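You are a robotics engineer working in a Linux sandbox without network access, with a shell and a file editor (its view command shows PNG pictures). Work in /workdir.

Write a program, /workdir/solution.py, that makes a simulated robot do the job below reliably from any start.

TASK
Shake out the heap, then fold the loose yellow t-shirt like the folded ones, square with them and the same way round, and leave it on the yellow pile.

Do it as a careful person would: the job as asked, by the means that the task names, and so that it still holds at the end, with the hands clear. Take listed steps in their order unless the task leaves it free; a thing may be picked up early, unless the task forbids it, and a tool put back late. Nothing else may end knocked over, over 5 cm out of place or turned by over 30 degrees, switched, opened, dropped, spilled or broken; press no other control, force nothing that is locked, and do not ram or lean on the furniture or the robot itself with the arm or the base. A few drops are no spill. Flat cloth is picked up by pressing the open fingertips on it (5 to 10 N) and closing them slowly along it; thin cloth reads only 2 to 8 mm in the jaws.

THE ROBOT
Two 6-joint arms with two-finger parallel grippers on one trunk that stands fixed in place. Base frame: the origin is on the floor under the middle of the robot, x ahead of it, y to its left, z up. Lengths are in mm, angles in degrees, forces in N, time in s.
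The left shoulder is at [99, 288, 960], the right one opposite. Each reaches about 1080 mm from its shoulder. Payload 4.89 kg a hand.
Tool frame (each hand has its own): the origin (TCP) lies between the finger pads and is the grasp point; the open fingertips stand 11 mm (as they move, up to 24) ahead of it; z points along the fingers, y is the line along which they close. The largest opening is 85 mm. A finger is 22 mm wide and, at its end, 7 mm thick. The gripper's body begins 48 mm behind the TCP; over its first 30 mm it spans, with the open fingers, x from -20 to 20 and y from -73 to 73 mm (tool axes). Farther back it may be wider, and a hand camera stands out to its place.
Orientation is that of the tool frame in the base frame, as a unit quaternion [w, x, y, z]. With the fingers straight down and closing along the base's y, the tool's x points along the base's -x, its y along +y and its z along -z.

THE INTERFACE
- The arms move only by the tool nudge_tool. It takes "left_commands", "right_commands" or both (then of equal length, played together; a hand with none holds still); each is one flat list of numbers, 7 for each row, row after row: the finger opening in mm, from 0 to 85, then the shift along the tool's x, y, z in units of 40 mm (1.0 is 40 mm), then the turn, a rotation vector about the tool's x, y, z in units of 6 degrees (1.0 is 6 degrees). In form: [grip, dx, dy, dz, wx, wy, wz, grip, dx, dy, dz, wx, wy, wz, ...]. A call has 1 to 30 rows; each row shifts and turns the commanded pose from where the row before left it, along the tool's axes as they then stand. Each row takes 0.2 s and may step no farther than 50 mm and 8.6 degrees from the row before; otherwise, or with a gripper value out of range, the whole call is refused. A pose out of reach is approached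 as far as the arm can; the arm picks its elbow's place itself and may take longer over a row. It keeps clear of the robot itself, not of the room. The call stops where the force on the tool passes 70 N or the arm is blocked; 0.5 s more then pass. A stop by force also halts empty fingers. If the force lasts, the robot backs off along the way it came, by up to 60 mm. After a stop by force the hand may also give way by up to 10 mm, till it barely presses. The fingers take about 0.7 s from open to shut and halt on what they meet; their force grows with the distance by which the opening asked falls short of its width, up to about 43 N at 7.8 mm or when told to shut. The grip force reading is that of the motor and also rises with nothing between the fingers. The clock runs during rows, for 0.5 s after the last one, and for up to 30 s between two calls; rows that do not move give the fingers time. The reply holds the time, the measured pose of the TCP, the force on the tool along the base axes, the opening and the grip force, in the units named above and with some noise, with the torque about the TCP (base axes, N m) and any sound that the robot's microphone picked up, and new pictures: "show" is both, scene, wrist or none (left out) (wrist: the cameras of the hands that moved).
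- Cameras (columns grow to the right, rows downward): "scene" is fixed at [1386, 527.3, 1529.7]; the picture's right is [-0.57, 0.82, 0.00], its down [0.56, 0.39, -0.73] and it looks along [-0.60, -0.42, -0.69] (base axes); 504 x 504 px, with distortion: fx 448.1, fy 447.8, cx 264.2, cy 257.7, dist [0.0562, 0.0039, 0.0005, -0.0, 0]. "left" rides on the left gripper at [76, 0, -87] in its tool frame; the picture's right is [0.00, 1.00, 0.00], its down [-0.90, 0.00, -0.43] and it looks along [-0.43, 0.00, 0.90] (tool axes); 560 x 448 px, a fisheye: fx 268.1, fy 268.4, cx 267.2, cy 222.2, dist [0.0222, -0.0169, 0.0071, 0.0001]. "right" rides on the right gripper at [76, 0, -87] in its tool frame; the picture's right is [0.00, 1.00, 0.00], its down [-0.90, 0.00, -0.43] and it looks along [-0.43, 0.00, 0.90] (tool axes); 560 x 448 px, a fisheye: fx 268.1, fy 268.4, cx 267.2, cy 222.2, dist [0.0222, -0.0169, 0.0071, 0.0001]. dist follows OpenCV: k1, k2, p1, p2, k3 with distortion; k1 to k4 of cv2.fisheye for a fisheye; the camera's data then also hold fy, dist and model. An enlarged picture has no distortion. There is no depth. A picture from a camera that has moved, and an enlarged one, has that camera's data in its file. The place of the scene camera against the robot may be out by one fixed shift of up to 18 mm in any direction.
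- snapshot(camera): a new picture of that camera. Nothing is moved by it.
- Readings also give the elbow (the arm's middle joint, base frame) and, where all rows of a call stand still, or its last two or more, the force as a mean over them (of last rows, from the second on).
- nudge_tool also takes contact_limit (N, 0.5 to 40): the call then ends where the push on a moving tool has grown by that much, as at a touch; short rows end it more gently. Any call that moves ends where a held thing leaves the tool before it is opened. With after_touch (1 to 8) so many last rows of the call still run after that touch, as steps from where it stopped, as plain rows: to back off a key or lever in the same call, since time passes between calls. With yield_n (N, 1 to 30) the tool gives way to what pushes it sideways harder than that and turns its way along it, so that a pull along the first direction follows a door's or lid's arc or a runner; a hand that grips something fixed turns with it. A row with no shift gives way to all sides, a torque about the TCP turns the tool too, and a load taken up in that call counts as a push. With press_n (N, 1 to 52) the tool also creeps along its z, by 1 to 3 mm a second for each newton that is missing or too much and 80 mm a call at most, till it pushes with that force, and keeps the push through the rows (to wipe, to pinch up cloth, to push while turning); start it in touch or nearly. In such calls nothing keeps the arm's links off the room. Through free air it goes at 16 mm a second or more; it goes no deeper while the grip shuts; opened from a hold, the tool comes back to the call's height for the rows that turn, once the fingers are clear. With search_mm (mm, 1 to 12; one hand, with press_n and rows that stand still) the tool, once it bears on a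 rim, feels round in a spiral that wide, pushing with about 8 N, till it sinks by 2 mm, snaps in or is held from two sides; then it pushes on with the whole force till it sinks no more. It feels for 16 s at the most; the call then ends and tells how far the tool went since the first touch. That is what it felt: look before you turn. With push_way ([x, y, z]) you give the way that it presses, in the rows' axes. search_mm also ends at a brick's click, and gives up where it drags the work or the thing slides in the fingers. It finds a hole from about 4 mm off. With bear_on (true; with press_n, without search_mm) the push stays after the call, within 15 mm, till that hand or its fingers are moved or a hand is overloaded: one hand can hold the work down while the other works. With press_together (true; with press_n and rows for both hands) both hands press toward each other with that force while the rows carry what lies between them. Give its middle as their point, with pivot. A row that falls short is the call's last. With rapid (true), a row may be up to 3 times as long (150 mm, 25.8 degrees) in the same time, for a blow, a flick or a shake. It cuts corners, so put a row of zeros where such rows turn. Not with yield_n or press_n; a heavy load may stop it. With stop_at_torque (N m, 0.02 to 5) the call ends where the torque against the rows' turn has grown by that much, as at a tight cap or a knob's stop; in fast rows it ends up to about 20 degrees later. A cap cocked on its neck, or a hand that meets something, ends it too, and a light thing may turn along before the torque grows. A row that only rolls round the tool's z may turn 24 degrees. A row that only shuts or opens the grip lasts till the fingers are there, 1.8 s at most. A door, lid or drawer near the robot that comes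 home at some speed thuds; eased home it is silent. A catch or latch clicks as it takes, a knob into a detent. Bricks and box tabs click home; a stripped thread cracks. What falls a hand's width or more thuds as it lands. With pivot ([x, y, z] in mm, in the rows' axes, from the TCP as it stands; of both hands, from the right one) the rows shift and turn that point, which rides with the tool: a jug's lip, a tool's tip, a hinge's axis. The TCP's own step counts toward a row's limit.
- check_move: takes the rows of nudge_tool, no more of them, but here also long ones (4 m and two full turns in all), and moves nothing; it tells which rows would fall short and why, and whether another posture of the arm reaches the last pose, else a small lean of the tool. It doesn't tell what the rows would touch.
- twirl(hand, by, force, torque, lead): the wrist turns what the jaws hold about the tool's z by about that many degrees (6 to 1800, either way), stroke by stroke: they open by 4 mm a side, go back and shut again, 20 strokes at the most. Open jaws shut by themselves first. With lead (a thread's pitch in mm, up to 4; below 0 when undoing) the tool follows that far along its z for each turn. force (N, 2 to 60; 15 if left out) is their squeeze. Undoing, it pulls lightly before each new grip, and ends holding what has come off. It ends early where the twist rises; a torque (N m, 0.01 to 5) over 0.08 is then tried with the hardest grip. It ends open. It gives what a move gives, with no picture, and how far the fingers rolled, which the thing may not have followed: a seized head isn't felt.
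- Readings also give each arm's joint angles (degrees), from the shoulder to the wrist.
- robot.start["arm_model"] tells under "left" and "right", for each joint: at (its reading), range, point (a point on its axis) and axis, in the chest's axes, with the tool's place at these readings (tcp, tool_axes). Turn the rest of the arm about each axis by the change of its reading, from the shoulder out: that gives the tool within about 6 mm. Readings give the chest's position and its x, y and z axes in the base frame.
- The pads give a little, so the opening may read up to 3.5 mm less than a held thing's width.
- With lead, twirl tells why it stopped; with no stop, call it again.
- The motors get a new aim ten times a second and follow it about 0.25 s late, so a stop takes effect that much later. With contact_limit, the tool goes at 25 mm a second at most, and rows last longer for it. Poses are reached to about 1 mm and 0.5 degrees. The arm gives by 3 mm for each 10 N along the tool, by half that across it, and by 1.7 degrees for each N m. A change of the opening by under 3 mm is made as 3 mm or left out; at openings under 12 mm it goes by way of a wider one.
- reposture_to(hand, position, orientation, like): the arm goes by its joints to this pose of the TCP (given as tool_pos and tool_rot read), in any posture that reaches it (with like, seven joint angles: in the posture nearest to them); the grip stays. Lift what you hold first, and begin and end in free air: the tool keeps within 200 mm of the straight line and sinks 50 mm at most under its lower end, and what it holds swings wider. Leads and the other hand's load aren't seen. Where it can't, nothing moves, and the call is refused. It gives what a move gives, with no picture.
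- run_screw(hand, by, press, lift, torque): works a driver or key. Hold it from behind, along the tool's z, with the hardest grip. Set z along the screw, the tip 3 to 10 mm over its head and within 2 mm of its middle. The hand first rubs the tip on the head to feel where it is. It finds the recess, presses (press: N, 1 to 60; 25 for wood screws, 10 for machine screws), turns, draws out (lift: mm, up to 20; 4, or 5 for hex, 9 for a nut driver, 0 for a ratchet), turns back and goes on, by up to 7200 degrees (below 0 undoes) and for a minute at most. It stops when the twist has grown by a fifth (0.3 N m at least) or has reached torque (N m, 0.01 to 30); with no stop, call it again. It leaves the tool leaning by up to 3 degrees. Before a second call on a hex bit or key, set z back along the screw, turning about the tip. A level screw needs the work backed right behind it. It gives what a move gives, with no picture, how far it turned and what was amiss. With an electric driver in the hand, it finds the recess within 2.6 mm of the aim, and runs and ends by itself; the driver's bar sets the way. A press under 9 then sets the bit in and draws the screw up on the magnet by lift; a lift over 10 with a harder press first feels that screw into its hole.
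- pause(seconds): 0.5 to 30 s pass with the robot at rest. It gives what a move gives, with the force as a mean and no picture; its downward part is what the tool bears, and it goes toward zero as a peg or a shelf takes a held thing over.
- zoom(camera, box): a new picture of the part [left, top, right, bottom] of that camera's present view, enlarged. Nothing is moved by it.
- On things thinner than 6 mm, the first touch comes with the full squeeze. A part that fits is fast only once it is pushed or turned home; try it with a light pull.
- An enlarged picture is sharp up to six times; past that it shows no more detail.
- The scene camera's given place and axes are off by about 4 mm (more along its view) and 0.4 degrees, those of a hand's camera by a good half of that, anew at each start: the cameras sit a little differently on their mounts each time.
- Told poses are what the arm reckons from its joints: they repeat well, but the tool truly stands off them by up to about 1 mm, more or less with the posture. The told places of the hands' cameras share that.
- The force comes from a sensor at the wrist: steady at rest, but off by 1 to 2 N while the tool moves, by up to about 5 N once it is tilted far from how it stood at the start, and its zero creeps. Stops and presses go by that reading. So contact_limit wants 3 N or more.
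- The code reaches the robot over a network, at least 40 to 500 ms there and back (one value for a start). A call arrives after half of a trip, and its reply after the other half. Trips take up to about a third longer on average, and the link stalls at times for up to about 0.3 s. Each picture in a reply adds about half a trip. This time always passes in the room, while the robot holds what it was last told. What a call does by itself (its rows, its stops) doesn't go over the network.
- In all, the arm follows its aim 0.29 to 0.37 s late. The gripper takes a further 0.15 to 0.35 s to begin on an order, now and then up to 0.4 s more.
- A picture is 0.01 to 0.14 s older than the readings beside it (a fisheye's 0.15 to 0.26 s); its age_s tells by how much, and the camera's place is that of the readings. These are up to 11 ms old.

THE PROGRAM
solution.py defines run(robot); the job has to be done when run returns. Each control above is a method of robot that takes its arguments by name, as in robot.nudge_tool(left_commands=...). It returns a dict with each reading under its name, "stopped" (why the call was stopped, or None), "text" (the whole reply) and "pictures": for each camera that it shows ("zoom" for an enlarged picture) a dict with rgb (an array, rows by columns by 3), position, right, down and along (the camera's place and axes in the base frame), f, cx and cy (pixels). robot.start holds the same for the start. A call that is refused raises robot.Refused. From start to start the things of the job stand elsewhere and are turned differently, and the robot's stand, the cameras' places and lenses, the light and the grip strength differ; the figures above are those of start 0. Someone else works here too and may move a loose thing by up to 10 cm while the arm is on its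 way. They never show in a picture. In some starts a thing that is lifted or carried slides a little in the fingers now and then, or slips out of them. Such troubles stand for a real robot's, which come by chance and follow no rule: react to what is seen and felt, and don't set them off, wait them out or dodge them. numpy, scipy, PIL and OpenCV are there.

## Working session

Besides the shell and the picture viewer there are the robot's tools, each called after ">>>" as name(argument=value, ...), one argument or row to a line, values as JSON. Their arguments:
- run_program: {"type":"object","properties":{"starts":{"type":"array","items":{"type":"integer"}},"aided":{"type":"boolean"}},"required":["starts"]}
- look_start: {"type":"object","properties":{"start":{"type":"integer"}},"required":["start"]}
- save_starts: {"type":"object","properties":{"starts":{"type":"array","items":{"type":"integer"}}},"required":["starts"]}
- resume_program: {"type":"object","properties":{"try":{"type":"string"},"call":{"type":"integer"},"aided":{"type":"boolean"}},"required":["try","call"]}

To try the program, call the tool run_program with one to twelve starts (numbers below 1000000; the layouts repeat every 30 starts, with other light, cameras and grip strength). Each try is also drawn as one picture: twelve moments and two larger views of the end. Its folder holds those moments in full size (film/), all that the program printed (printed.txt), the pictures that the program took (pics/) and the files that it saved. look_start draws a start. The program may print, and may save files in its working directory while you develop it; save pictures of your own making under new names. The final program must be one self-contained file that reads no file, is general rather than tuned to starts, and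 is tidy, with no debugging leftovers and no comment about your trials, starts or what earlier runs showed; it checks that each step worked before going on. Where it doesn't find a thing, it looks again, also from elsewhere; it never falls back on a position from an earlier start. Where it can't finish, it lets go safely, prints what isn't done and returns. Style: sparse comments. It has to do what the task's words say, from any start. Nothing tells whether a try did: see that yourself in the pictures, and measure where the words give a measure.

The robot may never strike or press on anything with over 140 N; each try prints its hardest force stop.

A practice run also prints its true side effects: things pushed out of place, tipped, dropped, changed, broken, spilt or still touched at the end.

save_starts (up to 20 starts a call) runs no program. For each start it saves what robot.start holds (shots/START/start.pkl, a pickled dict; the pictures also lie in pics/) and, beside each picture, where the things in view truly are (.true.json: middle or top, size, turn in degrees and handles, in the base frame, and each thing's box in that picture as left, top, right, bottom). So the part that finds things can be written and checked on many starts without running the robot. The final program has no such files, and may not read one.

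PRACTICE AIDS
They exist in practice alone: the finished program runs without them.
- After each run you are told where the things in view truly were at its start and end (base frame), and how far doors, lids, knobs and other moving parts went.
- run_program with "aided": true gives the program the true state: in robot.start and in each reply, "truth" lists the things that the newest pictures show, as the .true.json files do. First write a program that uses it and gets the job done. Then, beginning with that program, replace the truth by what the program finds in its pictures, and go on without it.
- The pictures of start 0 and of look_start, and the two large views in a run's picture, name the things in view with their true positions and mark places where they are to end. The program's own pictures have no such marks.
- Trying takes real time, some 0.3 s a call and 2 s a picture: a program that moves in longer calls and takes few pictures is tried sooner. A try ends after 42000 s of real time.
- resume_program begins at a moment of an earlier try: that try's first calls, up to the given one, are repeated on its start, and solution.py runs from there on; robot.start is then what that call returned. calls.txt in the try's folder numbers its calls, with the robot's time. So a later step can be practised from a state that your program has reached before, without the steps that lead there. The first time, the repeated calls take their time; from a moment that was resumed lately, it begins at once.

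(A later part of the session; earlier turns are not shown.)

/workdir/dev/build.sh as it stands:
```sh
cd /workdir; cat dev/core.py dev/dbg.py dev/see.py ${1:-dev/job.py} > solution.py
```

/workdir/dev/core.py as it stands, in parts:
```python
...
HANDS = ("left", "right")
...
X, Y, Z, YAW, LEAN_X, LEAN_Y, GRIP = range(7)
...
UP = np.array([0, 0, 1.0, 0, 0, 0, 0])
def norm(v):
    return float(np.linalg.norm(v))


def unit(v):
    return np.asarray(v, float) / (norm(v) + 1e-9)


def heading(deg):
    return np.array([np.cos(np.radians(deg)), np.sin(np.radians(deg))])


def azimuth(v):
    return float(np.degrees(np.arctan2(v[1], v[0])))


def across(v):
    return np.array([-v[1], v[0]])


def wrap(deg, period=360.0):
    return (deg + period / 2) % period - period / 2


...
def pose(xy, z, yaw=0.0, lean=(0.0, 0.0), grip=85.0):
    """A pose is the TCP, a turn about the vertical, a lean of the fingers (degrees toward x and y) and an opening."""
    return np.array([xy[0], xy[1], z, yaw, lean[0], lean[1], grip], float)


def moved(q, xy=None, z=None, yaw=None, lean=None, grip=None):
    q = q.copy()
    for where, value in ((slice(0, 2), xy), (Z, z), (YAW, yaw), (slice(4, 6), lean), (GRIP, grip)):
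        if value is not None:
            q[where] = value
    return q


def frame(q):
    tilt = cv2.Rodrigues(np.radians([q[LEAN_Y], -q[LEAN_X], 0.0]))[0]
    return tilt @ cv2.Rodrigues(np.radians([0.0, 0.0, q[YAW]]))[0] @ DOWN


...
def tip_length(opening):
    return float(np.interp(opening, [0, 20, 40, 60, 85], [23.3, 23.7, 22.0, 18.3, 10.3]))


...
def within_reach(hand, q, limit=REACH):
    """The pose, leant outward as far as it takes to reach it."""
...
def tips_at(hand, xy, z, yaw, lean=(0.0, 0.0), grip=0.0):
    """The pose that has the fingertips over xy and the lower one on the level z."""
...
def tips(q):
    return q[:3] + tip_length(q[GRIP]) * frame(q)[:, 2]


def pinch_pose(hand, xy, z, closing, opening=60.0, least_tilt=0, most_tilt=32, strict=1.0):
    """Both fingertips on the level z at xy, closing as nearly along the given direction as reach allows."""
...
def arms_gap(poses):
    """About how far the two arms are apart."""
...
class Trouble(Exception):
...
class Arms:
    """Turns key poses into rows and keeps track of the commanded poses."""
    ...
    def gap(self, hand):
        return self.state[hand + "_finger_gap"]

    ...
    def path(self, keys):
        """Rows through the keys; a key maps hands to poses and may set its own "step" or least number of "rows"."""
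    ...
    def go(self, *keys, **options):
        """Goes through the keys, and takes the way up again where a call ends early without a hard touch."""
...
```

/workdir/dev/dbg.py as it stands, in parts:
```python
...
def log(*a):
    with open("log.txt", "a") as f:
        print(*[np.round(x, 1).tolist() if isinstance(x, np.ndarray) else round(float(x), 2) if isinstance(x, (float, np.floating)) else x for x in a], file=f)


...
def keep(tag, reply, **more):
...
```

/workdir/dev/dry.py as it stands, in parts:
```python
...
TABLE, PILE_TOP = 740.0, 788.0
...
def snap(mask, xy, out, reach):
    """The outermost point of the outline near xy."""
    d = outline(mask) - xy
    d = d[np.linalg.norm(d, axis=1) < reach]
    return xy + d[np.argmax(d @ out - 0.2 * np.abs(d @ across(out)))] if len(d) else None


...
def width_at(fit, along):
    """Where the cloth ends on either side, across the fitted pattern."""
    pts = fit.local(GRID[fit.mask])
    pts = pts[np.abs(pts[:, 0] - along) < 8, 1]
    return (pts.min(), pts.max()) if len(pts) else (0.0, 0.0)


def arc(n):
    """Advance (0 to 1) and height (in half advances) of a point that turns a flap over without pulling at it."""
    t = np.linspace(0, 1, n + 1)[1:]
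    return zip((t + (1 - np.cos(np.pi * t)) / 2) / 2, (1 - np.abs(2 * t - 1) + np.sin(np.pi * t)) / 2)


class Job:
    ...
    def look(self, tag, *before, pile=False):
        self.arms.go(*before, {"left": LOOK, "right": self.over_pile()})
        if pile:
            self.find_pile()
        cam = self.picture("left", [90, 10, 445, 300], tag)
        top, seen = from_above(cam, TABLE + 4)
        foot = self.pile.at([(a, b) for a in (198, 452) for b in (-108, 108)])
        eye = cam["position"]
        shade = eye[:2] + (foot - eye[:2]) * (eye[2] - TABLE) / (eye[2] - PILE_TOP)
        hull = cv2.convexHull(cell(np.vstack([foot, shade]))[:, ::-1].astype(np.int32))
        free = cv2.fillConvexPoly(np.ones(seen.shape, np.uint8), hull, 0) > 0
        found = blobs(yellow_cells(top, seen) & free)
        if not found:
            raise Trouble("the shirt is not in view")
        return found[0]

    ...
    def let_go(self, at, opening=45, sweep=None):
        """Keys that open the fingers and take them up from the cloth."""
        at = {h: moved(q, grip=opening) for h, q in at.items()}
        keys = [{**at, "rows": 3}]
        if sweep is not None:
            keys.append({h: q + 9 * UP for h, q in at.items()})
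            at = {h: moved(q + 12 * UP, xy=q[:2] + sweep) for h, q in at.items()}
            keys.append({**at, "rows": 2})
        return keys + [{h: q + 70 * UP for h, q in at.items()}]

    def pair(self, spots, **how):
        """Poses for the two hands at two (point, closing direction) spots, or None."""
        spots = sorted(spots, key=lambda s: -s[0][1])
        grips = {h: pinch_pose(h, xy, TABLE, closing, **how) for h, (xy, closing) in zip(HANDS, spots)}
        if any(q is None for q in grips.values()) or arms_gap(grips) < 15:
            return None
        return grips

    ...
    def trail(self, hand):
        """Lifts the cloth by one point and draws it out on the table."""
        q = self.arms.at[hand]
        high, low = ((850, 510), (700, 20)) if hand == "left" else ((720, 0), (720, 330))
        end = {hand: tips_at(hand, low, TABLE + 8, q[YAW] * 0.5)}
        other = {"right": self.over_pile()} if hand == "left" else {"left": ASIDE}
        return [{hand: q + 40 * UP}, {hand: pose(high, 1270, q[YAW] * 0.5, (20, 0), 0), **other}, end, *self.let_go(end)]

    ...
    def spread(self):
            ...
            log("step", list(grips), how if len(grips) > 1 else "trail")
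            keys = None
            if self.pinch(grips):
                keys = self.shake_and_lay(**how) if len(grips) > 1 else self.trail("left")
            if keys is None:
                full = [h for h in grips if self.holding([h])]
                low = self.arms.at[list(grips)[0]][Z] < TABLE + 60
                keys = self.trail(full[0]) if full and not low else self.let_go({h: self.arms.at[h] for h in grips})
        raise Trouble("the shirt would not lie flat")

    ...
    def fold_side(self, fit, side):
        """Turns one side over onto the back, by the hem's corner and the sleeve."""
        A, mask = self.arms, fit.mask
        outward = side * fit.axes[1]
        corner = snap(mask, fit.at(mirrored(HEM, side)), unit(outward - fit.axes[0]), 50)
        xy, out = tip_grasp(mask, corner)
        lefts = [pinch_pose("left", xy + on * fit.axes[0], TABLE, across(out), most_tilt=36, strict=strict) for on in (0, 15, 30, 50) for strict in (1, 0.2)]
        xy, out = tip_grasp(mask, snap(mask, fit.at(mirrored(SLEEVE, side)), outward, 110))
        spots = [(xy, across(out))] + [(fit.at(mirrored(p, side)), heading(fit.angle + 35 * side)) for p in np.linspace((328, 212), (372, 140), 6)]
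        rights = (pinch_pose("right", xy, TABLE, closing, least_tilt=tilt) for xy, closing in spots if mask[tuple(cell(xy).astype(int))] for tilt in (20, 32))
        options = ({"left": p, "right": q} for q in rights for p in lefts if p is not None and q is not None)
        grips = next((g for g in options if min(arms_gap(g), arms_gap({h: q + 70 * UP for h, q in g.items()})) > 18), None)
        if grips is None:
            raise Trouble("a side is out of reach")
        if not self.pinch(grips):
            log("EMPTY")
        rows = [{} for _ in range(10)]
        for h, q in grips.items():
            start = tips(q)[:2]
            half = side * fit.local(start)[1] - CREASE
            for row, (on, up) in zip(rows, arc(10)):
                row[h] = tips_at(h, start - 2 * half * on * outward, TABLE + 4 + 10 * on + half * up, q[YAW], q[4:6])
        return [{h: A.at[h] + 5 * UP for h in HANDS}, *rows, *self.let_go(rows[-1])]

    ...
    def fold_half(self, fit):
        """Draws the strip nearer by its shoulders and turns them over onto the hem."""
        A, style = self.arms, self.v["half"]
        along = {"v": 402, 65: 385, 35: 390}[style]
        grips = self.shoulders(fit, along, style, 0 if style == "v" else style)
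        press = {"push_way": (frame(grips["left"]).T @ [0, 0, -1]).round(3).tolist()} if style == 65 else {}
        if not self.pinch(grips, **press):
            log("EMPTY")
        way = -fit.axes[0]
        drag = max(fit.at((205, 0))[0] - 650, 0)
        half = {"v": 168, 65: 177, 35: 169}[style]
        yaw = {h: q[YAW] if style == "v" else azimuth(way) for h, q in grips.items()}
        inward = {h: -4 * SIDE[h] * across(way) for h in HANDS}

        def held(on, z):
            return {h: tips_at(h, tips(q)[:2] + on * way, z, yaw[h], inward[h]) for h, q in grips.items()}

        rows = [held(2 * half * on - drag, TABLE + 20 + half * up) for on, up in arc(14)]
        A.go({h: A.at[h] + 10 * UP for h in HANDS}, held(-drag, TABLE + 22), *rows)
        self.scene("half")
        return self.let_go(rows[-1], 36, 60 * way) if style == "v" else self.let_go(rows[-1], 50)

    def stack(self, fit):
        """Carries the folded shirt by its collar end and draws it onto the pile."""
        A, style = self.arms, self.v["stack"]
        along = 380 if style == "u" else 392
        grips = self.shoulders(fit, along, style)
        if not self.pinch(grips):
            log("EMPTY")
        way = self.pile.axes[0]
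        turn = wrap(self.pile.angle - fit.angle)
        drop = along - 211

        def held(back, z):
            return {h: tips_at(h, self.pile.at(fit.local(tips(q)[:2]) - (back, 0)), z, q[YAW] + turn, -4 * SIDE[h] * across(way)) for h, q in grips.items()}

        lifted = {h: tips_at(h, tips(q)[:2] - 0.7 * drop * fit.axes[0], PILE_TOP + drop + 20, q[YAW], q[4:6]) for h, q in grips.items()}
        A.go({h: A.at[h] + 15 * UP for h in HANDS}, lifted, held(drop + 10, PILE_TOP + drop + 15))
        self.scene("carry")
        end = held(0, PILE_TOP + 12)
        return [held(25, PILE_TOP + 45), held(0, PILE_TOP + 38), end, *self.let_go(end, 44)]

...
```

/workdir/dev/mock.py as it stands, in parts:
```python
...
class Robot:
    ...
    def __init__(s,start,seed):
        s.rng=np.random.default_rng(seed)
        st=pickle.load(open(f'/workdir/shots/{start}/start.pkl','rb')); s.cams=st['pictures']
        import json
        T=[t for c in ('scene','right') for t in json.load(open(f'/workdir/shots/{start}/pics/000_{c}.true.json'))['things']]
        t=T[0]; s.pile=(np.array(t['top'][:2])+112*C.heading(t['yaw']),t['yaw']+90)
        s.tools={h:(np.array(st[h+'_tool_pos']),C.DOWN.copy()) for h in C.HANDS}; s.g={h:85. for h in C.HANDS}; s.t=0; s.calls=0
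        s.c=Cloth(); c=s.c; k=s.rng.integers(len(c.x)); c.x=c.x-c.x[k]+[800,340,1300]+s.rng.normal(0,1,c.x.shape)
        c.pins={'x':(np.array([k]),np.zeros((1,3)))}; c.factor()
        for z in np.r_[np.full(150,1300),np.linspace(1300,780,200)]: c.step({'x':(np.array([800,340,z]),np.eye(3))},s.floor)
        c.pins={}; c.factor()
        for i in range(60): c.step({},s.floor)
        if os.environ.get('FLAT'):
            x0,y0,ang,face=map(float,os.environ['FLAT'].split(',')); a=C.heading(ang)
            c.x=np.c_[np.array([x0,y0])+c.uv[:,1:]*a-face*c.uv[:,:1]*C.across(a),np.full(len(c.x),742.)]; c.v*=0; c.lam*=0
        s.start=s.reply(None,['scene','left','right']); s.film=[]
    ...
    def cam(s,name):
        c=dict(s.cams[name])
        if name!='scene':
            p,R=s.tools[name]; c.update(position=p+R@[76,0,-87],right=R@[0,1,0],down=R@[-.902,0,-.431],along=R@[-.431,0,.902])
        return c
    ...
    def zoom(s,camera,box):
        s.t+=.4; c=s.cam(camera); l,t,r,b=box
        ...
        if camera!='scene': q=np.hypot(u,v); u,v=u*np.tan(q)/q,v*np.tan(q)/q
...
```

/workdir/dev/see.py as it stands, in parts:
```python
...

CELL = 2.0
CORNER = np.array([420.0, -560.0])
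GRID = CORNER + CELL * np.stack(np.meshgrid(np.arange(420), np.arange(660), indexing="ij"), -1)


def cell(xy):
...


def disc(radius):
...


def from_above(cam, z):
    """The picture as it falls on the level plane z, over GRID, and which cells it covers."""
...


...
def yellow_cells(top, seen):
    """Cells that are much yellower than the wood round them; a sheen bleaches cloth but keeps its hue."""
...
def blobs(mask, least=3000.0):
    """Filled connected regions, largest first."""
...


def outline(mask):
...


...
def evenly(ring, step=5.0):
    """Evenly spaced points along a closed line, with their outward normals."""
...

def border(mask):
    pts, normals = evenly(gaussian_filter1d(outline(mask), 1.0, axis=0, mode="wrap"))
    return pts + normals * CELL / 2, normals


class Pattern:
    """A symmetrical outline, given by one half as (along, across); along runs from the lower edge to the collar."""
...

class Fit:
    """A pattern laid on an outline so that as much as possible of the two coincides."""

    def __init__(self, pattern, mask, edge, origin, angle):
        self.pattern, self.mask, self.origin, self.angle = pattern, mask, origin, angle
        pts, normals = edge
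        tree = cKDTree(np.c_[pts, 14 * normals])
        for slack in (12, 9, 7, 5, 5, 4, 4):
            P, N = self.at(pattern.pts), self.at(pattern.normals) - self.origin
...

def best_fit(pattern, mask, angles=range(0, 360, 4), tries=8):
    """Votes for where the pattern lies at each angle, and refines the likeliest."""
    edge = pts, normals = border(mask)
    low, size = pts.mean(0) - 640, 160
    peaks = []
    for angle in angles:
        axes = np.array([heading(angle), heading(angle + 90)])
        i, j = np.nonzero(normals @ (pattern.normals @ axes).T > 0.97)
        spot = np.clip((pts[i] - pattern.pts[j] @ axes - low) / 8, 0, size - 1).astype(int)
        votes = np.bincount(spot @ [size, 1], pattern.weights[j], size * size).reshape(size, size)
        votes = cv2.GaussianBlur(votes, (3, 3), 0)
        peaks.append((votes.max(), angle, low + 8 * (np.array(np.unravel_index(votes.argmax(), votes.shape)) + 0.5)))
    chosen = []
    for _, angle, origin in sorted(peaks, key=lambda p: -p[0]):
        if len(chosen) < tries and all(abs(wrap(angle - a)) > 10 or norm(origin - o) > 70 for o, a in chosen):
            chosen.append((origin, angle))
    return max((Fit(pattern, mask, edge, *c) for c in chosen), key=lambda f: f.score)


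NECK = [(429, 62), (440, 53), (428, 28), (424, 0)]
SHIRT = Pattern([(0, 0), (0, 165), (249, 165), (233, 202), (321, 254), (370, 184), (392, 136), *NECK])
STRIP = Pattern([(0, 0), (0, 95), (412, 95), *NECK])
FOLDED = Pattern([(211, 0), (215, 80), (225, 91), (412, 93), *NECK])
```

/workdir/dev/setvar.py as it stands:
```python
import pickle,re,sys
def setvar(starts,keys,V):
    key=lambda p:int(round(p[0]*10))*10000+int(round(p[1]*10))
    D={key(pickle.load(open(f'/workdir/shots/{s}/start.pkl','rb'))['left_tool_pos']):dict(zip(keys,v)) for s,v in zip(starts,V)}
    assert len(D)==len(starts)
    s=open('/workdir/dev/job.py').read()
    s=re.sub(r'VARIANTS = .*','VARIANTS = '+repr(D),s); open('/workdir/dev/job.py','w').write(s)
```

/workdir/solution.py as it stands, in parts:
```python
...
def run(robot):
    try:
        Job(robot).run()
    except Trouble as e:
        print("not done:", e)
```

View /workdir/view/a.png

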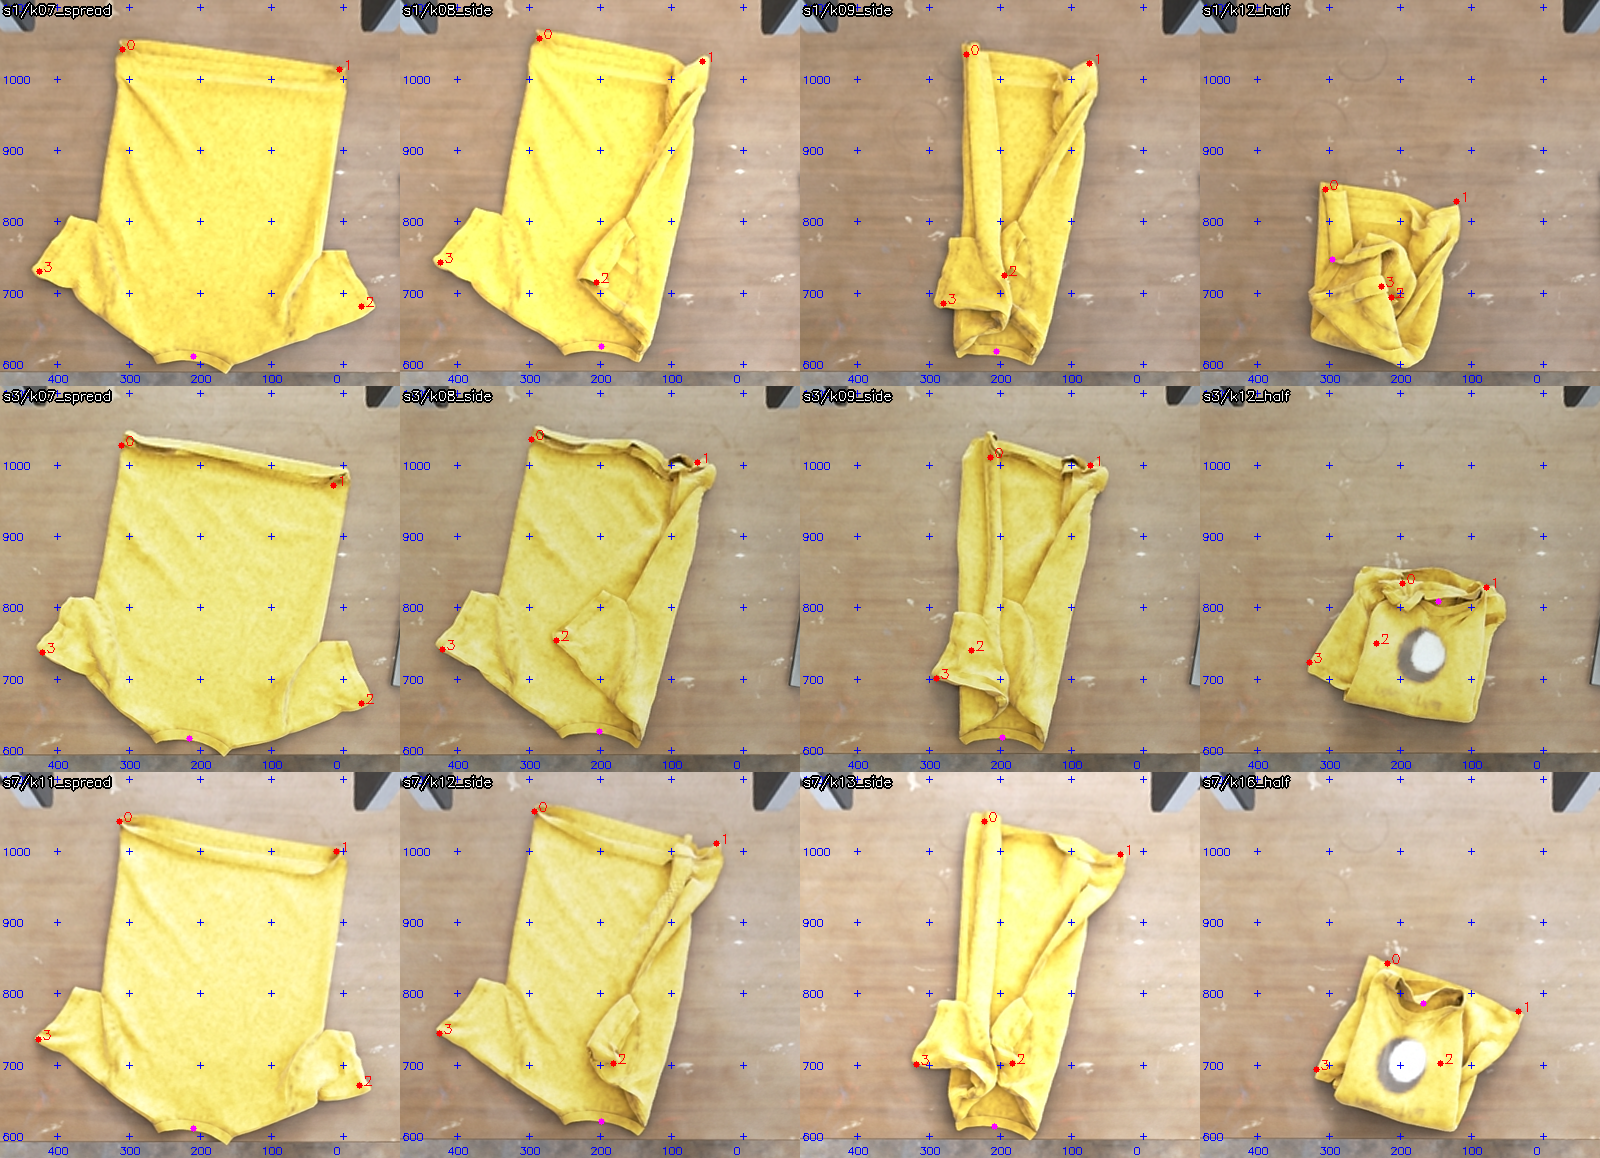

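```bash
cd /workdir; cp dev/job.py dev/job_011.py; cp dev/see.py dev/see_011.py
python - <<'EOF'
s=open('dev/see.py').read()
s=s.replace('''CELL = 2.0
''','''TABLE, EDGE, PILE_TOP = 740.0, 595.0, 788.0
CELL = 2.0
''')
s=s.replace('''def border(mask):
    pts, normals = evenly(gaussian_filter1d(outline(mask), 1.0, axis=0, mode="wrap"))
    return pts + normals * CELL / 2, normals
''','''def border(mask):
    pts, normals = evenly(gaussian_filter1d(outline(mask), 1.0, axis=0, mode="wrap"))
    on_table = pts[:, 0] > EDGE
    return (pts + normals * CELL / 2)[on_table], normals[on_table]
''')
old=s[s.index('class Fit:'):s.index('def best_fit')]
new='''class Place:
    """Where a shirt lies: the middle of its hem and the way to its collar."""

    def __init__(self, origin, angle):
        self.origin, self.angle = np.asarray(origin, float), angle

    @property
    def axes(self):
        return np.array([heading(self.angle), heading(self.angle + 90)])

    def at(self, local):
        return self.origin + np.asarray(local, float) @ self.axes

    def local(self, xy):
        return (xy - self.origin) @ self.axes.T


class Fit(Place):
    """A pattern laid on an outline so that as much as possible of the two coincides."""

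    def __init__(self, pattern, mask, edge, origin, angle):
        super().__init__(origin, angle)
        self.pattern, self.mask = pattern, mask
        pts, normals = edge
        tree = cKDTree(np.c_[pts, 14 * normals])
        for slack in (12, 9, 7, 5, 5, 4, 4):
            P, N = self.at(pattern.pts), self.at(pattern.normals) - self.origin
            dist, k = tree.query(np.c_[P, 14 * N])
            w = pattern.weights * np.exp(-(dist / (1.6 * slack)) ** 2)
            arm = P - P.mean(0)
            J = np.c_[N, (arm[:, 0] * N[:, 1] - arm[:, 1] * N[:, 0]) / 200]
            step = np.linalg.solve(J.T @ (J * w[:, None]) + 0.3 * np.eye(3), J.T @ (w * np.sum((pts[k] - P) * N, 1)))
            self.origin = self.origin + step[:2] + step[2] / 200 * across(self.origin - P.mean(0))
            self.angle += np.degrees(step[2] / 200)
        self.dist = dist
        ring = np.round(cell(self.at(pattern.ring))[:, ::-1]).astype(np.int32)
        inside = (cv2.fillPoly(np.zeros(mask.shape, np.uint8), [ring], 1) > 0) & ON_TABLE
        self.filled = (mask & inside).sum() / max(inside.sum(), 1)
        self.outside = (mask & ON_TABLE & ~inside).sum() * CELL**2
        self.score = 5 * np.sum(pattern.weights * np.exp(-(dist / 8) ** 2)) - self.outside / 50

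    def shows(self, local, radius, slack=11.0):
        """The share of the pattern's edge near this point that the outline follows."""
        return float(np.mean(self.dist[np.linalg.norm(self.pattern.pts - local, axis=1) < radius] < slack))


class Band(Place):
    """Cloth with two straight sides, found near a given place; what sticks out is left aside."""

    def __init__(self, mask, near, start, stop):
        super().__init__(near.origin, near.angle)
        self.mask = mask
        for _ in range(2):
            self.lines = {side: self.side_line(side, start, stop) for side in (1, -1)}
            slope, offset = (self.lines[1] - self.lines[-1]) / 2
            self.origin, self.angle = self.at((0, offset)), self.angle + np.degrees(np.arctan(slope))
        self.line = (self.lines[1] + self.lines[-1]) / 2

    def side_line(self, side, start, stop):
        pts = self.local(GRID[self.mask])
        cuts = [(v, pts[np.abs(pts[:, 0] - v) < 4, 1]) for v in np.arange(start, stop, 10)]
        v, u = np.array([(v, np.max(side * cut)) for v, cut in cuts if len(cut)]).T
        lines = [np.polyfit(v[[i, j]], u[[i, j]], 1) for i in range(len(v)) for j in range(i + 4, len(v))]
        off = [u - np.polyval(line, v) for line in lines]
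        best = min(off, key=lambda d: np.sum(np.clip(d, -20, 7) ** 2))
        return np.polyfit(v[np.abs(best) < 7], u[np.abs(best) < 7], 1)

    def half_width(self, along):
        return float(np.polyval(self.line, along))

    def sticks_out(self):
        """The point of the outline that lies farthest beyond the sides, and how far."""
        edge = outline(self.mask)
        edge = edge[edge[:, 0] > EDGE + 15]
        v, u = self.local(edge).T
        beyond = np.abs(u) - np.polyval(self.line, v)
        return edge[beyond.argmax()], float(beyond.max())


def ends(mask, place, within=40):
    """Where the cloth begins and ends along the middle of a place."""
    v, u = place.local(GRID[mask]).T
    return np.percentile(v[np.abs(u) < within], (0.3, 99.7))


def shows_print(top, mask, xy):
    """Whether the grey of the chest print is to be seen near xy."""
    _, g, b = np.moveaxis(cv2.GaussianBlur(top, (3, 3), 0), -1, 0)
    colour = (g - b) / (g + 10)
    inner = cv2.erode(mask.astype(np.uint8), disc(6)) > 0
    grey = (colour < 0.45 * np.median(colour[mask])) & (g < 0.9 * np.median(g[mask]))
    return np.sum(grey & inner & (np.linalg.norm(GRID - xy, axis=2) < 75)) * CELL**2


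'''
s=s.replace(old,new)
s=s.replace('''np.arange(660), indexing="ij"), -1)
''','''np.arange(660), indexing="ij"), -1)
ON_TABLE = GRID[..., 0] > EDGE
''')
s=s.replace('STRIP = Pattern([(0, 0), (0, 95), (412, 95), *NECK])\n','')
open('dev/see.py','w').write(s)
EOF
cat > dev/job.py <<'EOF'


# ---------------------------------------------------------------- the job

SIDE = {"left": 1, "right": -1}
LOOK = pose((765, 200), 1170)
ASIDE = pose((700, 520), 1100)
HEM, SLEEVE, PRINT = np.array([0, 165.0]), np.array([321, 254.0]), np.array([312, 0.0])
FOLD, CREASE = 211.0, 138.0
VARIANTS = {}


def mirrored(local, side):
    return np.asarray(local, float) * [1, side]


def snap(mask, xy, out, reach):
    """The outermost point of the outline near xy."""
    d = outline(mask & ON_TABLE) - xy
    d = d[np.linalg.norm(d, axis=1) < reach]
    return xy + d[np.argmax(d @ out - 0.2 * np.abs(d @ across(out)))] if len(d) else None


def sleeve_tip(fit, side):
    return snap(fit.mask, fit.at(mirrored(SLEEVE, side)), side * fit.axes[1], 115)


def sharp_tips(mask):
    edge = outline(mask)
    edge = edge[edge[:, 0] > EDGE]
    k = disc(45).astype(np.float32)
    fill = cv2.filter2D(mask.astype(np.float32), -1, k / k.sum())[tuple(cell(edge).astype(int).T)]
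    found = []
    for p in edge[np.argsort(fill)]:
        if len(found) < 8 and all(norm(p - q) > 70 for q in found):
            found.append(p)
    return found


def width_at(fit, along):
    """Where the cloth ends on either side, across the fitted pattern."""
    pts = fit.local(GRID[fit.mask])
    pts = pts[np.abs(pts[:, 0] - along) < 8, 1]
    return {1: pts.max(), -1: -pts.min()} if len(pts) else {1: 0.0, -1: 0.0}


def apart(grips):
    return all(arms_gap({h: q + z * UP for h, q in grips.items()}) > 14 for z in (0, 70))


def arc(n):
    """Advance (0 to 1) and height (in half advances) of a point that turns a flap over without pulling at it."""
    t = np.linspace(0, 1, n + 1)[1:]
    return zip((t + (1 - np.cos(np.pi * t)) / 2) / 2, (1 - np.abs(2 * t - 1) + np.sin(np.pi * t)) / 2)


def turn_over(grips, goals):
    """Keys that take each pinched point over to its goal."""
    rows = [{} for _ in range(10)]
    for h, q in grips.items():
        start = tips(q)[:2]
        way = goals[h] - start
        for row, (on, up) in zip(rows, arc(10)):
            row[h] = tips_at(h, start + on * way, TABLE + 4 + 10 * on + norm(way) / 2 * up, q[YAW], q[4:6])
    return rows


def edgewise(hand, xy, z, angle, lean=90.0, grip=0.0):
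    """A pose with the shut fingertips at xy and z, one finger over the other and the camera on the outer side."""
    q = pose(xy, z, angle - 90 * SIDE[hand], lean * heading(angle), grip)
    for again in (True, True, False):
        q[:3] = [*xy, z] - tip_length(0) * frame(q)[:, 2]
        if again:
            q = within_reach(hand, q)
    return q


class Job:
    def __init__(self, robot):
        self.robot, self.arms = robot, Arms(robot)
        self.pile, self.top, self.next = None, None, []
        p = robot.start["left_tool_pos"]
        self.v = VARIANTS.get(int(round(p[0] * 10)) * 10000 + int(round(p[1] * 10)), list(VARIANTS.values())[0])

    # ------------------------------------------------------------ looking

    def picture(self, hand, box, tag):
        r = self.robot.zoom(camera=hand, box=box)
        keep(tag, r, at=self.arms.at)
        return r["pictures"]["zoom"]

    def scene(self, tag):
        keep(tag + "_scene", self.robot.zoom(camera="scene", box=[60, 150, 420, 420]), at=self.arms.at)

    def over_pile(self):
        middle = self.pile.at((325, 0)) if self.pile else np.array([790.0, -250.0])
        return pose(middle + (26, 0), 1080)

    def find_pile(self, tag="pile"):
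        top, seen = from_above(self.picture("right", [130, 0, 405, 250], tag), PILE_TOP - 14)
        for blob in blobs(yellow_cells(top, seen), 25000):
            fit = best_fit(FOLDED, blob)
            log("pile", fit.at((325, 0)), fit.angle, fit.score, fit.filled, fit.outside)
            if fit.filled > 0.88 and fit.outside < 4000:
                self.pile = fit

    def look(self, tag, height=4, pile=False):
        """Finishes the pending moves, and gives the cells that the loose shirt covers."""
        keys, self.next = self.next, []
        self.arms.go(*keys, {"left": LOOK, "right": self.over_pile()})
        if pile:
            self.find_pile()
        cam = self.picture("left", [90, 10, 445, 300], tag)
        self.top, seen = from_above(cam, TABLE + height)
        foot = self.pile.at([(a, b) for a in (198, 452) for b in (-108, 108)])
        eye = cam["position"]
        shade = eye[:2] + (foot - eye[:2]) * (eye[2] - TABLE) / (eye[2] - PILE_TOP)
        hull = cv2.convexHull(cell(np.vstack([foot, shade]))[:, ::-1].astype(np.int32))
        free = cv2.fillConvexPoly(np.ones(seen.shape, np.uint8), hull, 0) > 0
        found = blobs(yellow_cells(self.top, seen) & free & (GRID[..., 0] > EDGE - 70))
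        if not found:
            raise Trouble("the shirt is not in view")
        return found[0]

    # ------------------------------------------------------------ hands

    def reach_down(self, grips):
        aside = {} if "left" in grips else {"left": ASIDE}
        self.arms.go({**{h: q + 70 * UP for h, q in grips.items()}, **aside}, *({h: q + z * UP for h, q in grips.items()} for z in (16, 2)))

    def pinch(self, grips):
        """Presses the open fingertips on the cloth and shuts them along it; lets go again unless every hand holds some."""
        A = self.arms
        log("pinch", *[x for h in grips for x in (h, grips[h])])
        self.reach_down(grips)
        rows = []
        for i, share in enumerate((1, 1, 1, 2 / 3, 1 / 3, 0, 0, 0)):
            rows.append({})
            for h in grips:
                q = moved(A.at[h], grip=share * grips[h][GRIP])
                R = frame(q)
                q[:3] += (tip_length(grips[h][GRIP]) - tip_length(q[GRIP])) * R[:, 2]
                q[:2] += 1.6 * (-1) ** i * heading(q[YAW])
                rows[-1][h] = q
        A.go(*rows, press_n=7)
        if not self.holding(grips):
            log("EMPTY")
            self.next = self.let_go({h: A.at[h] for h in grips}, min(q[GRIP] for q in grips.values()))
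        return self.holding(grips)

    def holding(self, hands):
        return all(self.arms.gap(h) > 1 for h in hands)

    def let_go(self, at, opening=45, sweep=None):
        """Keys that open the fingers and take them up from the cloth."""
        at = {h: moved(q, grip=opening) for h, q in at.items()}
        keys = [{**at, "rows": 3}]
        if sweep is not None:
            keys.append({h: q + 9 * UP for h, q in at.items()})
            at = {h: moved(q + 12 * UP, xy=q[:2] + sweep) for h, q in at.items()}
            keys.append({**at, "rows": 2})
        return keys + [{h: q + 70 * UP for h, q in at.items()}]

    def pair(self, spots, **how):
        """Poses for the two hands at two (point, closing direction) spots, or None."""
        spots = sorted(spots, key=lambda s: -s[0][1])
        grips = {h: pinch_pose(h, xy, TABLE, closing, **how) for h, (xy, closing) in zip(HANDS, spots)}
        if any(q is None or tips(q)[0] < EDGE + 15 for q in grips.values()) or not apart(grips):
            return None
        return grips

    def tip_pair(self, mask, points):
        if any(p is None for p in points):
            return None
        return self.pair([(xy, across(out)) for xy, out in (tip_grasp(mask, p) for p in points)])

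    def slide(self, xy, angle, by):
        """Presses the open fingers on the cloth and moves it over the table."""
        A = self.arms
        log("slide", xy, by)
        self.reach_down({"left": tips_at("left", xy, TABLE + 1, wrap(angle, 180), grip=85)})
        q = A.at["left"]
        A.go({"left": q + 0.1 * UP, "rows": 2}, {"left": moved(q, xy=q[:2] + by), "step": 12, "rows": 3}, press_n=4)
        self.next = [{"left": A.at["left"] + 70 * UP}]

    # ------------------------------------------------------------ shaking out

    def trail(self, hand, leftward):
        """Lifts the cloth by one point and draws it out on the table."""
        q = self.arms.at[hand]
        high, low = ((850, 510), (700, 20)) if not leftward else ((850, 50), (700, 500)) if hand == "left" else ((720, 0), (720, 330))
        end = {hand: tips_at(hand, low, TABLE + 8, q[YAW] * 0.5)}
        other = {"right": moved(self.over_pile(), xy=(700, -350))} if hand == "left" else {"left": ASIDE}
        self.next = [{hand: q + 40 * UP}, {hand: pose(high, 1270, q[YAW] * 0.5, (20, 0), 0), **other}, end, *self.let_go(end)]

    def draw_out(self, mask, points, leftward=False):
        for xy, out in (tip_grasp(mask, p) for p in points):
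            q = pinch_pose("left", xy, TABLE, across(out))
            if q is not None and xy[0] > EDGE + 15:
                if self.pinch({"left": q}):
                    self.trail("left", leftward)
                    return True
                return False
        raise Trouble("the shirt is out of reach")

    def shake_and_lay(self, grips, drop, give, right_end, angle=0, shake=True, sweep=False):
        """Stretches the cloth between the hands, shakes it and draws it onto the table."""
        A = self.arms
        if not self.pinch(grips):
            return False
        line = tips(A.at["left"])[:2] - tips(A.at["right"])[:2]
        yaw = {h: np.clip(A.at[h][YAW] - wrap(azimuth(line) - 90) + angle, -105, 105) for h in HANDS}
        way = heading(angle)

        def held(middle, z, span):
            return {h: tips_at(h, middle + SIDE[h] * span / 2 * across(way), z, yaw[h]) for h in HANDS}

        span = max(norm(line), 200)
        middle, high = np.array([670.0, right_end[1] + span / 2 - 15]), TABLE + drop + (100 if shake else 25)
        A.go({h: A.at[h] + 30 * UP for h in HANDS}, held(middle, high, span - 25))
        if self.holding(HANDS):
            A.go({**held(middle, high, span + give), "step": 5}, contact_limit=4)
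        if not self.holding(HANDS):
            for h in HANDS:
                if self.holding([h]):
                    self.trail(h, h == "right")
            return False
        span = norm(tips(A.at["left"]) - tips(A.at["right"])) - 10
        log("span", norm(line), span)
        keys = [held(middle, high, span)]
        if shake:
            keys += [{**held(middle, high + dz, span), "step": 149} for dz in (-110, 0, -110, 0, 0)]
        last = np.asarray(right_end) + span / 2 * across(way)
        end = held(last, TABLE + 8, span)
        A.go(*keys, held(last - (drop + 20) * way, TABLE + drop + 15, span))
        self.next = [held(last - 35 * way, TABLE + 35, span), end, *self.let_go(end, 36 if sweep else 45, 30 * way if sweep else None)]
        return True

    def clear_of_pile(self, place):
        off = np.abs(self.pile.local(place.at(SHIRT.pts)) - (325, 0))
        return not np.any((off[:, 0] < 148) & (off[:, 1] < 126))

    def work_place(self):
        """Where the shirt is to be folded: its collar toward the robot, clear of the pile."""
        x, angle = {"A": (1025, 170), "B": (968, 177), "C": (995, 176)}[self.v["lay"]]
        places = [Place((x, y), angle) for y in range(130, 240, 10)]
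        return next(filter(self.clear_of_pile, places), places[-1])

    def by_hem(self, fit):
        if min(fit.shows(mirrored(HEM, s), 90, 26) for s in (1, -1)) < 0.5:
            return None
        corners = [snap(fit.mask, fit.at(mirrored(HEM, s)), unit(fit.at(mirrored(HEM, s)) - fit.at((165, 0))), 45) for s in (1, -1)]
        if any(c is None for c in corners):
            return None
        inset, opening = self.v["hem"]
        return self.pair([(c + np.array([inset, -16 * s]) @ fit.axes, fit.axes[0]) for c, s in zip(corners, (1, -1))], opening=opening)

    def pull_sleeves(self, fit, grips):
        """Draws the sleeves out to the sides."""
        A = self.arms
        if not self.pinch(grips):
            return
        shift = max(fit.origin[0] - 970, 0) * (self.v["lay"] == "A")

        def held(width, along, z):
            return {h: tips_at(h, fit.at((along, -SIDE[h] * width)), z, q[YAW], q[4:6]) for h, q in grips.items()}

        A.go({h: A.at[h] + 22 * UP for h in HANDS})
        A.go({**held(230, 316, TABLE + 24), "step": 5}, contact_limit=4)
        width = norm(tips(A.at["left"]) - tips(A.at["right"])) / 2 - 4
        log("width", width)
        end = held(width, 316 + shift, TABLE + 4)
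        self.next = [{**held(width, 316 + shift, TABLE + 10), "step": 20}, end, *self.let_go(end, 55)]

    def spread(self):
        """Shakes the shirt out till it lies flat on its face, with the collar toward the robot."""
        last, pulls = None, 0
        for turn in range(9):
            mask = self.look("spread", pile=turn == 0)
            fit = best_fit(SHIRT, mask)
            known = fit.score > 370
            sleeves = [sleeve_tip(fit, s) for s in (1, -1)]
            widths = [0 if p is None else abs(fit.local(p)[1]) for p in sleeves]
            grey = shows_print(self.top, mask, fit.at(PRINT))
            log("fit", fit.origin, fit.angle, fit.score, fit.filled, fit.outside, "sleeves", np.array(widths), "print", grey, "last", last)
            by_sleeves = known and self.tip_pair(mask, sleeves)
            if known and fit.filled > 0.75 and abs(wrap(fit.angle - 176)) < 20:
                if grey > 250:
                    log("step swap")
                    last = self.draw_out(mask, [p for p in sleeves[::-1] if p is not None]) and "trail"
                    continue
                if min(widths) > (225 if pulls < 2 else 205) and (self.v["lay"] != "A" or pulls):
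                    return fit
                if min(widths) > 176 and by_sleeves and pulls < 2:
                    log("step pull")
                    self.pull_sleeves(fit, by_sleeves)
                    pulls += 1
                    continue
            if turn > 6:
                break
            pulls = 0
            by_hem = known and last != "hem" and abs(wrap(fit.angle - 180)) > 60 and self.by_hem(fit)
            edge = cv2.convexHull(outline(mask & ON_TABLE).astype(np.float32))[:, 0]
            far = np.linalg.norm(edge[:, None] - edge[None], axis=2)
            by_ends = last == "trail" and far.max() > 380 and self.tip_pair(mask, edge[list(np.unravel_index(far.argmax(), far.shape))])
            if by_hem:
                log("step hem")
                place = self.work_place()
                last = self.shake_and_lay(by_hem, 420, 25, place.at((13 + self.v["hem"][0], 143)), place.angle - 180, self.v["shake"], True) and "hem"
            elif by_sleeves and last != "sleeves":
                log("step sleeves")
                last = self.shake_and_lay(by_sleeves, 320, 70, (935, 0)) and "sleeves"
            elif by_ends:
                log("step ends")
                last = self.shake_and_lay(by_ends, 300, 90, (910, 0)) and "ends"
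            else:
                log("step trail")
                points, leftward = sharp_tips(mask), False
                if last in ("ends", "sleeves"):
                    points = sorted(points[:4], key=lambda p: p[0])
                    leftward = points[0][1] > GRID[mask][:, 1].mean()
                last = self.draw_out(mask, points, leftward) and "trail"
        raise Trouble("the shirt would not lie flat")

    # ------------------------------------------------------------ folding

    def side_plans(self, fit, side, flap):
        """Ways to take one side by its lower corner and its sleeve, and where these are to go."""
        inset, opening, travel = flap
        along = max(ends(fit.mask, fit)[0] + 22, 30)
        start = fit.at(mirrored((along, width_at(fit, along)[side] - inset), side))
        left = pinch_pose("left", start, TABLE, fit.axes[1], opening, most_tilt=36, strict=3)
        tip = sleeve_tip(fit, side)
        if left is None or tip is None:
            return
        shift = tip - fit.at(mirrored(SLEEVE, side))
        for patch, closing in [((314, 229), -5) if side > 0 else ((302, 231), 30), ((318, 222), 30), ((335, 212), 30), ((345, 195), 30)]:
            xy = fit.at(mirrored(patch, side)) + shift
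            far = (abs(fit.local(xy)[1]) + patch[1]) / 2
            goals = {"left": fit.at(mirrored((along, HEM[1] - inset - travel), side)),
                     "right": fit.at(mirrored((patch[0] + 15, 2 * CREASE - far), side))}
            for tilt in (20, 28, 36):
                right = pinch_pose("right", xy, TABLE, heading(fit.angle + side * closing), least_tilt=tilt, most_tilt=36)
                if right is not None:
                    grips = {"left": left, "right": right}
                    rows = turn_over(grips, goals)
                    if apart(grips) and apart(rows[-1]) and min(map(arms_gap, rows)) > 14:
                        log("plan", patch, tilt, min(map(arms_gap, rows)))
                        yield grips, rows

    def fold_side(self, fit, side):
        for flap in (self.v["flap"], (24, 60, 54), (24, 60, 54)):
            grips, rows = next(self.side_plans(fit, side, flap), (None, None))
            if grips is None:
                raise Trouble("a side is out of reach")
            if self.pinch(grips):
                self.next = [{h: self.arms.at[h] + 5 * UP for h in HANDS}, *rows, *self.let_go(rows[-1], 42)]
                return
            fit = best_fit(SHIRT, self.look("again"), fit.angle + np.arange(-16, 17, 4))
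        raise Trouble("the fingers got no hold of a side")

    def tuck(self, strip, point, beyond):
        outward = np.sign(strip.local(point)[1]) * strip.axes[1]
        xy = point - 14 * outward
        for h in HANDS if outward[1] > 0 else HANDS[::-1]:
            q = pinch_pose(h, xy, TABLE, strip.axes[0], 44)
            if q is not None:
                if self.pinch({h: q}):
                    rows = turn_over({h: q}, {h: xy - (beyond + 35) * outward})
                    self.next = [{h: self.arms.at[h] + 5 * UP}, *rows, *self.let_go(rows[-1], 36)]
                return

    def fold_sides(self, fit):
        hem = ends(fit.mask, fit)[0]
        self.fold_side(fit, 1)
        fit = best_fit(SHIRT, self.look("side"), fit.angle + np.arange(-16, 17, 4))
        log("fit", fit.origin, fit.angle, fit.score, fit.filled, fit.outside, "hem", hem, [round(width_at(fit, a)[1]) for a in (30, 100, 200, 300, 360)])
        self.fold_side(fit, -1)
        strip, tucks = fit, 0
        for _ in range(4):
            mask = self.look("strip", 8)
            strip = Band(mask, strip, 40, 370)
            strip.origin = strip.at((ends(mask, strip)[0] - hem, 0))
            point, beyond = strip.sticks_out()
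            short = (strip.origin[0] - EDGE) / -strip.axes[0][0] - 372
            log("strip", strip.origin, strip.angle, strip.half_width(30), strip.half_width(370), "out", strip.local(point), beyond, "short", short)
            if beyond > 15 and tucks < 1:
                self.tuck(strip, point, beyond)
                tucks += 1
            elif short > 10 or short < -25:
                self.slide(strip.at((345 if short > 0 else 100, 0)), strip.angle, short * strip.axes[0])
            else:
                return strip
        raise Trouble("the sides would not lie straight")

    def clamp(self, spots, angle, level):
        """Takes cloth that stands over the table's edge by its faces."""
        A = self.arms

        def at(back, z, grip):
            return {h: edgewise(h, xy - back * heading(angle), z, angle, grip=grip) for h, xy in spots.items()}

        aside = {} if "left" in spots else {"left": ASIDE}
        A.go({**at(45, level + 50, 85), **aside}, at(45, level - 8, 85), at(0, level - 8, 85))
        self.scene("clamp")
        A.go(at(0, level - 5, 55), at(0, level - 2, 30), {**at(0, level, 0), "rows": 4})
        return self.holding(spots)

    def fold_half(self, strip):
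        """Draws the strip nearer by its shoulders and turns them over onto the hem."""
        A = self.arms
        angle = wrap(strip.angle - 180)
        way = heading(angle)
        half = max(strip.half_width(390) - 16, 70)
        spots = {h: strip.at((0, -SIDE[h] * half)) for h in HANDS}
        along = max((xy[0] - EDGE + 10) / way[0] for xy in spots.values())
        spots = {h: xy - along * way for h, xy in spots.items()}
        log("clamp", along, half)
        if not self.clamp(spots, angle, TABLE + 8):
            log("EMPTY")
        drag = strip.at((FOLD, 0))[0] - (630 if self.v["stack"] == "collar" else 565)
        flap = along - FOLD + self.v["more"]

        def held(on, z, lean):
            return {h: edgewise(h, xy + on * way, z, angle, lean) for h, xy in spots.items()}

        rows = [held(2 * flap * on - drag, TABLE + 28 + flap * up, np.interp(on, (0, 0.5, 0.9), (45, 0, -25))) for on, up in arc(14)]
        A.go(held(-drag, TABLE + 28, 45), *rows)
        self.scene("half")
        self.next = self.let_go(rows[-1], 30, 60 * way)
        return Place(strip.at((2 * FOLD + drag, 0)), angle)

    def find_packet(self, near):
        mask = self.look("half", 16, pile=True)
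        packet = Band(mask, near, FOLD + 20, FOLD + 190)
        start, stop = ends(mask, packet, 70)
        packet.origin = packet.at((start - FOLD, 0))
        log("packet", packet.at((FOLD, 0)), packet.angle, "length", stop - start, "width", 2 * packet.half_width(240), 2 * packet.half_width(400), "out", packet.sticks_out()[1])
        return packet, stop - start

    def stack_by_collar(self, packet, length):
        """Carries the folded shirt by its collar end and draws it onto the pile."""
        A = self.arms
        along = FOLD + length - 48
        half = max(packet.half_width(along) - 24, 72)
        grips = {h: tips_at(h, packet.at((along, SIDE[h] * half)), TABLE, packet.angle, -4 * SIDE[h] * packet.axes[1], 56) for h in HANDS}
        if not self.pinch(grips):
            return
        turn = wrap(self.pile.angle - packet.angle)
        drop = along - FOLD

        def held(back, z):
            return {h: tips_at(h, self.pile.at(packet.local(tips(q)[:2]) - (back + (length - 229) / 2, 0)), z, q[YAW] + turn, -4 * SIDE[h] * self.pile.axes[1]) for h, q in grips.items()}

        lifted = {h: tips_at(h, tips(q)[:2] - 0.5 * drop * packet.axes[0], PILE_TOP + drop + 20, q[YAW], q[4:6]) for h, q in grips.items()}
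        A.go({h: A.at[h] + 15 * UP for h in HANDS}, lifted, held(drop - 30, PILE_TOP + drop + 15))
        self.scene("carry")
        end = held(0, PILE_TOP + 6)
        self.next = [held(25, PILE_TOP + 45), held(0, PILE_TOP + 30), end, *self.let_go(end, 60)]

    def stack_by_fold(self, packet, length):
        """Carries the folded shirt by its fold and draws it onto the pile."""
        A = self.arms
        deep = min((EDGE - 12 - packet.at((FOLD, 0))[0]) / packet.axes[0][0], 40)
        log("deep", deep)
        xy = packet.at((FOLD + deep, 0))
        if not self.clamp({"right": xy}, packet.angle, TABLE + 20):
            log("EMPTY")

        def held(on, z, grip=0.0):
            return {"right": edgewise("right", self.pile.at((FOLD + deep + on - (length - 229) / 2, 0)), z, self.pile.angle, 84, grip)}

        A.go({"right": edgewise("right", xy, TABLE + 70, packet.angle)}, {"right": edgewise("right", xy + 50 * packet.axes[0], PILE_TOP + 210, packet.angle)}, held(130, PILE_TOP + 200))
        self.scene("carry")
        self.next = [held(20, PILE_TOP + 50), held(0, PILE_TOP + 22), {**held(0, PILE_TOP + 26, 44), "rows": 3}, {**held(-60, PILE_TOP + 26, 44), "step": 20}, held(-60, PILE_TOP + 130, 44)]

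    def run(self):
        log("variant", self.v)
        packet, length = self.find_packet(self.fold_half(self.fold_sides(self.spread())))
        if self.v["stack"] == "fold" and packet.at((FOLD, 0))[0] > EDGE - 28:
            self.slide(packet.at((FOLD + 90, 0)), packet.angle, (EDGE - 42 - packet.at((FOLD, 0))[0]) * packet.axes[0])
            packet, length = self.find_packet(packet)
        (self.stack_by_fold if self.v["stack"] == "fold" else self.stack_by_collar)(packet, length)
        self.arms.go(*self.next, {"left": pose((700, 200), 1050), "right": self.over_pile()})
        self.find_pile("end")
        keep("end_scene", self.robot.zoom(camera="scene", box=[60, 170, 260, 320]))


def run(robot):
    try:
        Job(robot).run()
    except Trouble as e:
        print("not done:", e)
EOF
cat > dev/var12.py <<'EOF'
import sys; sys.path.insert(0,'/workdir/dev')
from setvar import setvar
F=[(24,60,54),(14,44,85),(7,36,105)]
starts=[1,2,3,4,5,6,7,8,10,14,15,16]
V=[("B",(18,48),1,F[1],"fold",0),
   ("A",(18,48),0,F[0],"collar",0),
   ("C",(18,48),0,F[1],"fold",0),
   ("B",(18,48),0,F[0],"fold",0),
   ("C",(10,36),1,F[2],"collar",0),
   ("A",(18,48),1,F[1],"fold",0),
   ("B",(10,36),0,F[2],"fold",0),
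   ("C",(18,48),1,F[0],"fold",0),
   ("A",(10,36),0,F[2],"collar",0),
   ("B",(18,48),1,F[1],"collar",0),
   ("C",(18,48),0,F[1],"collar",0),
   ("C",(10,36),0,F[0],"fold",0)]
setvar(starts,["lay","hem","shake","flap","stack","more"],V)
EOF
python dev/var12.py; sh dev/build.sh; cat dev/tfit.py
```

```text
import sys,re,time; sys.path.insert(0,'/workdir/dev')
from util import *
from ortho import ortho
S=sol()
files=[]
for p in sys.argv[4:]: files+=sorted(glob.glob(p),key=lambda s:[int(x) for x in re.findall(r'\d+',s)])
ims=[];labs=[]
for f in files:
    d=load_k(f); top,seen=S.from_above(d['cam'],744)
    B=[b for b in S.blobs(S.yellow_cells(top,seen)) if S.GRID[b].mean(0)[1]>-60]
    if not B: continue
    t=time.time(); F=S.best_fit(S.SHIRT,B[0]); t=time.time()-t
    im,P=ortho(d,(520,1150,-130,620),mm=float(sys.argv[3]),grid=False)
    for p,dd in zip(F.at(S.SHIRT.pts),F.dist): cv2.circle(im,P(p),1,(0,140,0) if dd<11 else (0,0,255),-1)
    ims.append(im); labs.append(re.sub(r'runs/\d+_start','s',f)[:-4]+' %d f%.2f o%d'%(F.score,F.filled,F.outside))
print(t)
mont(ims,sys.argv[1],int(sys.argv[2]),None,labs)
```

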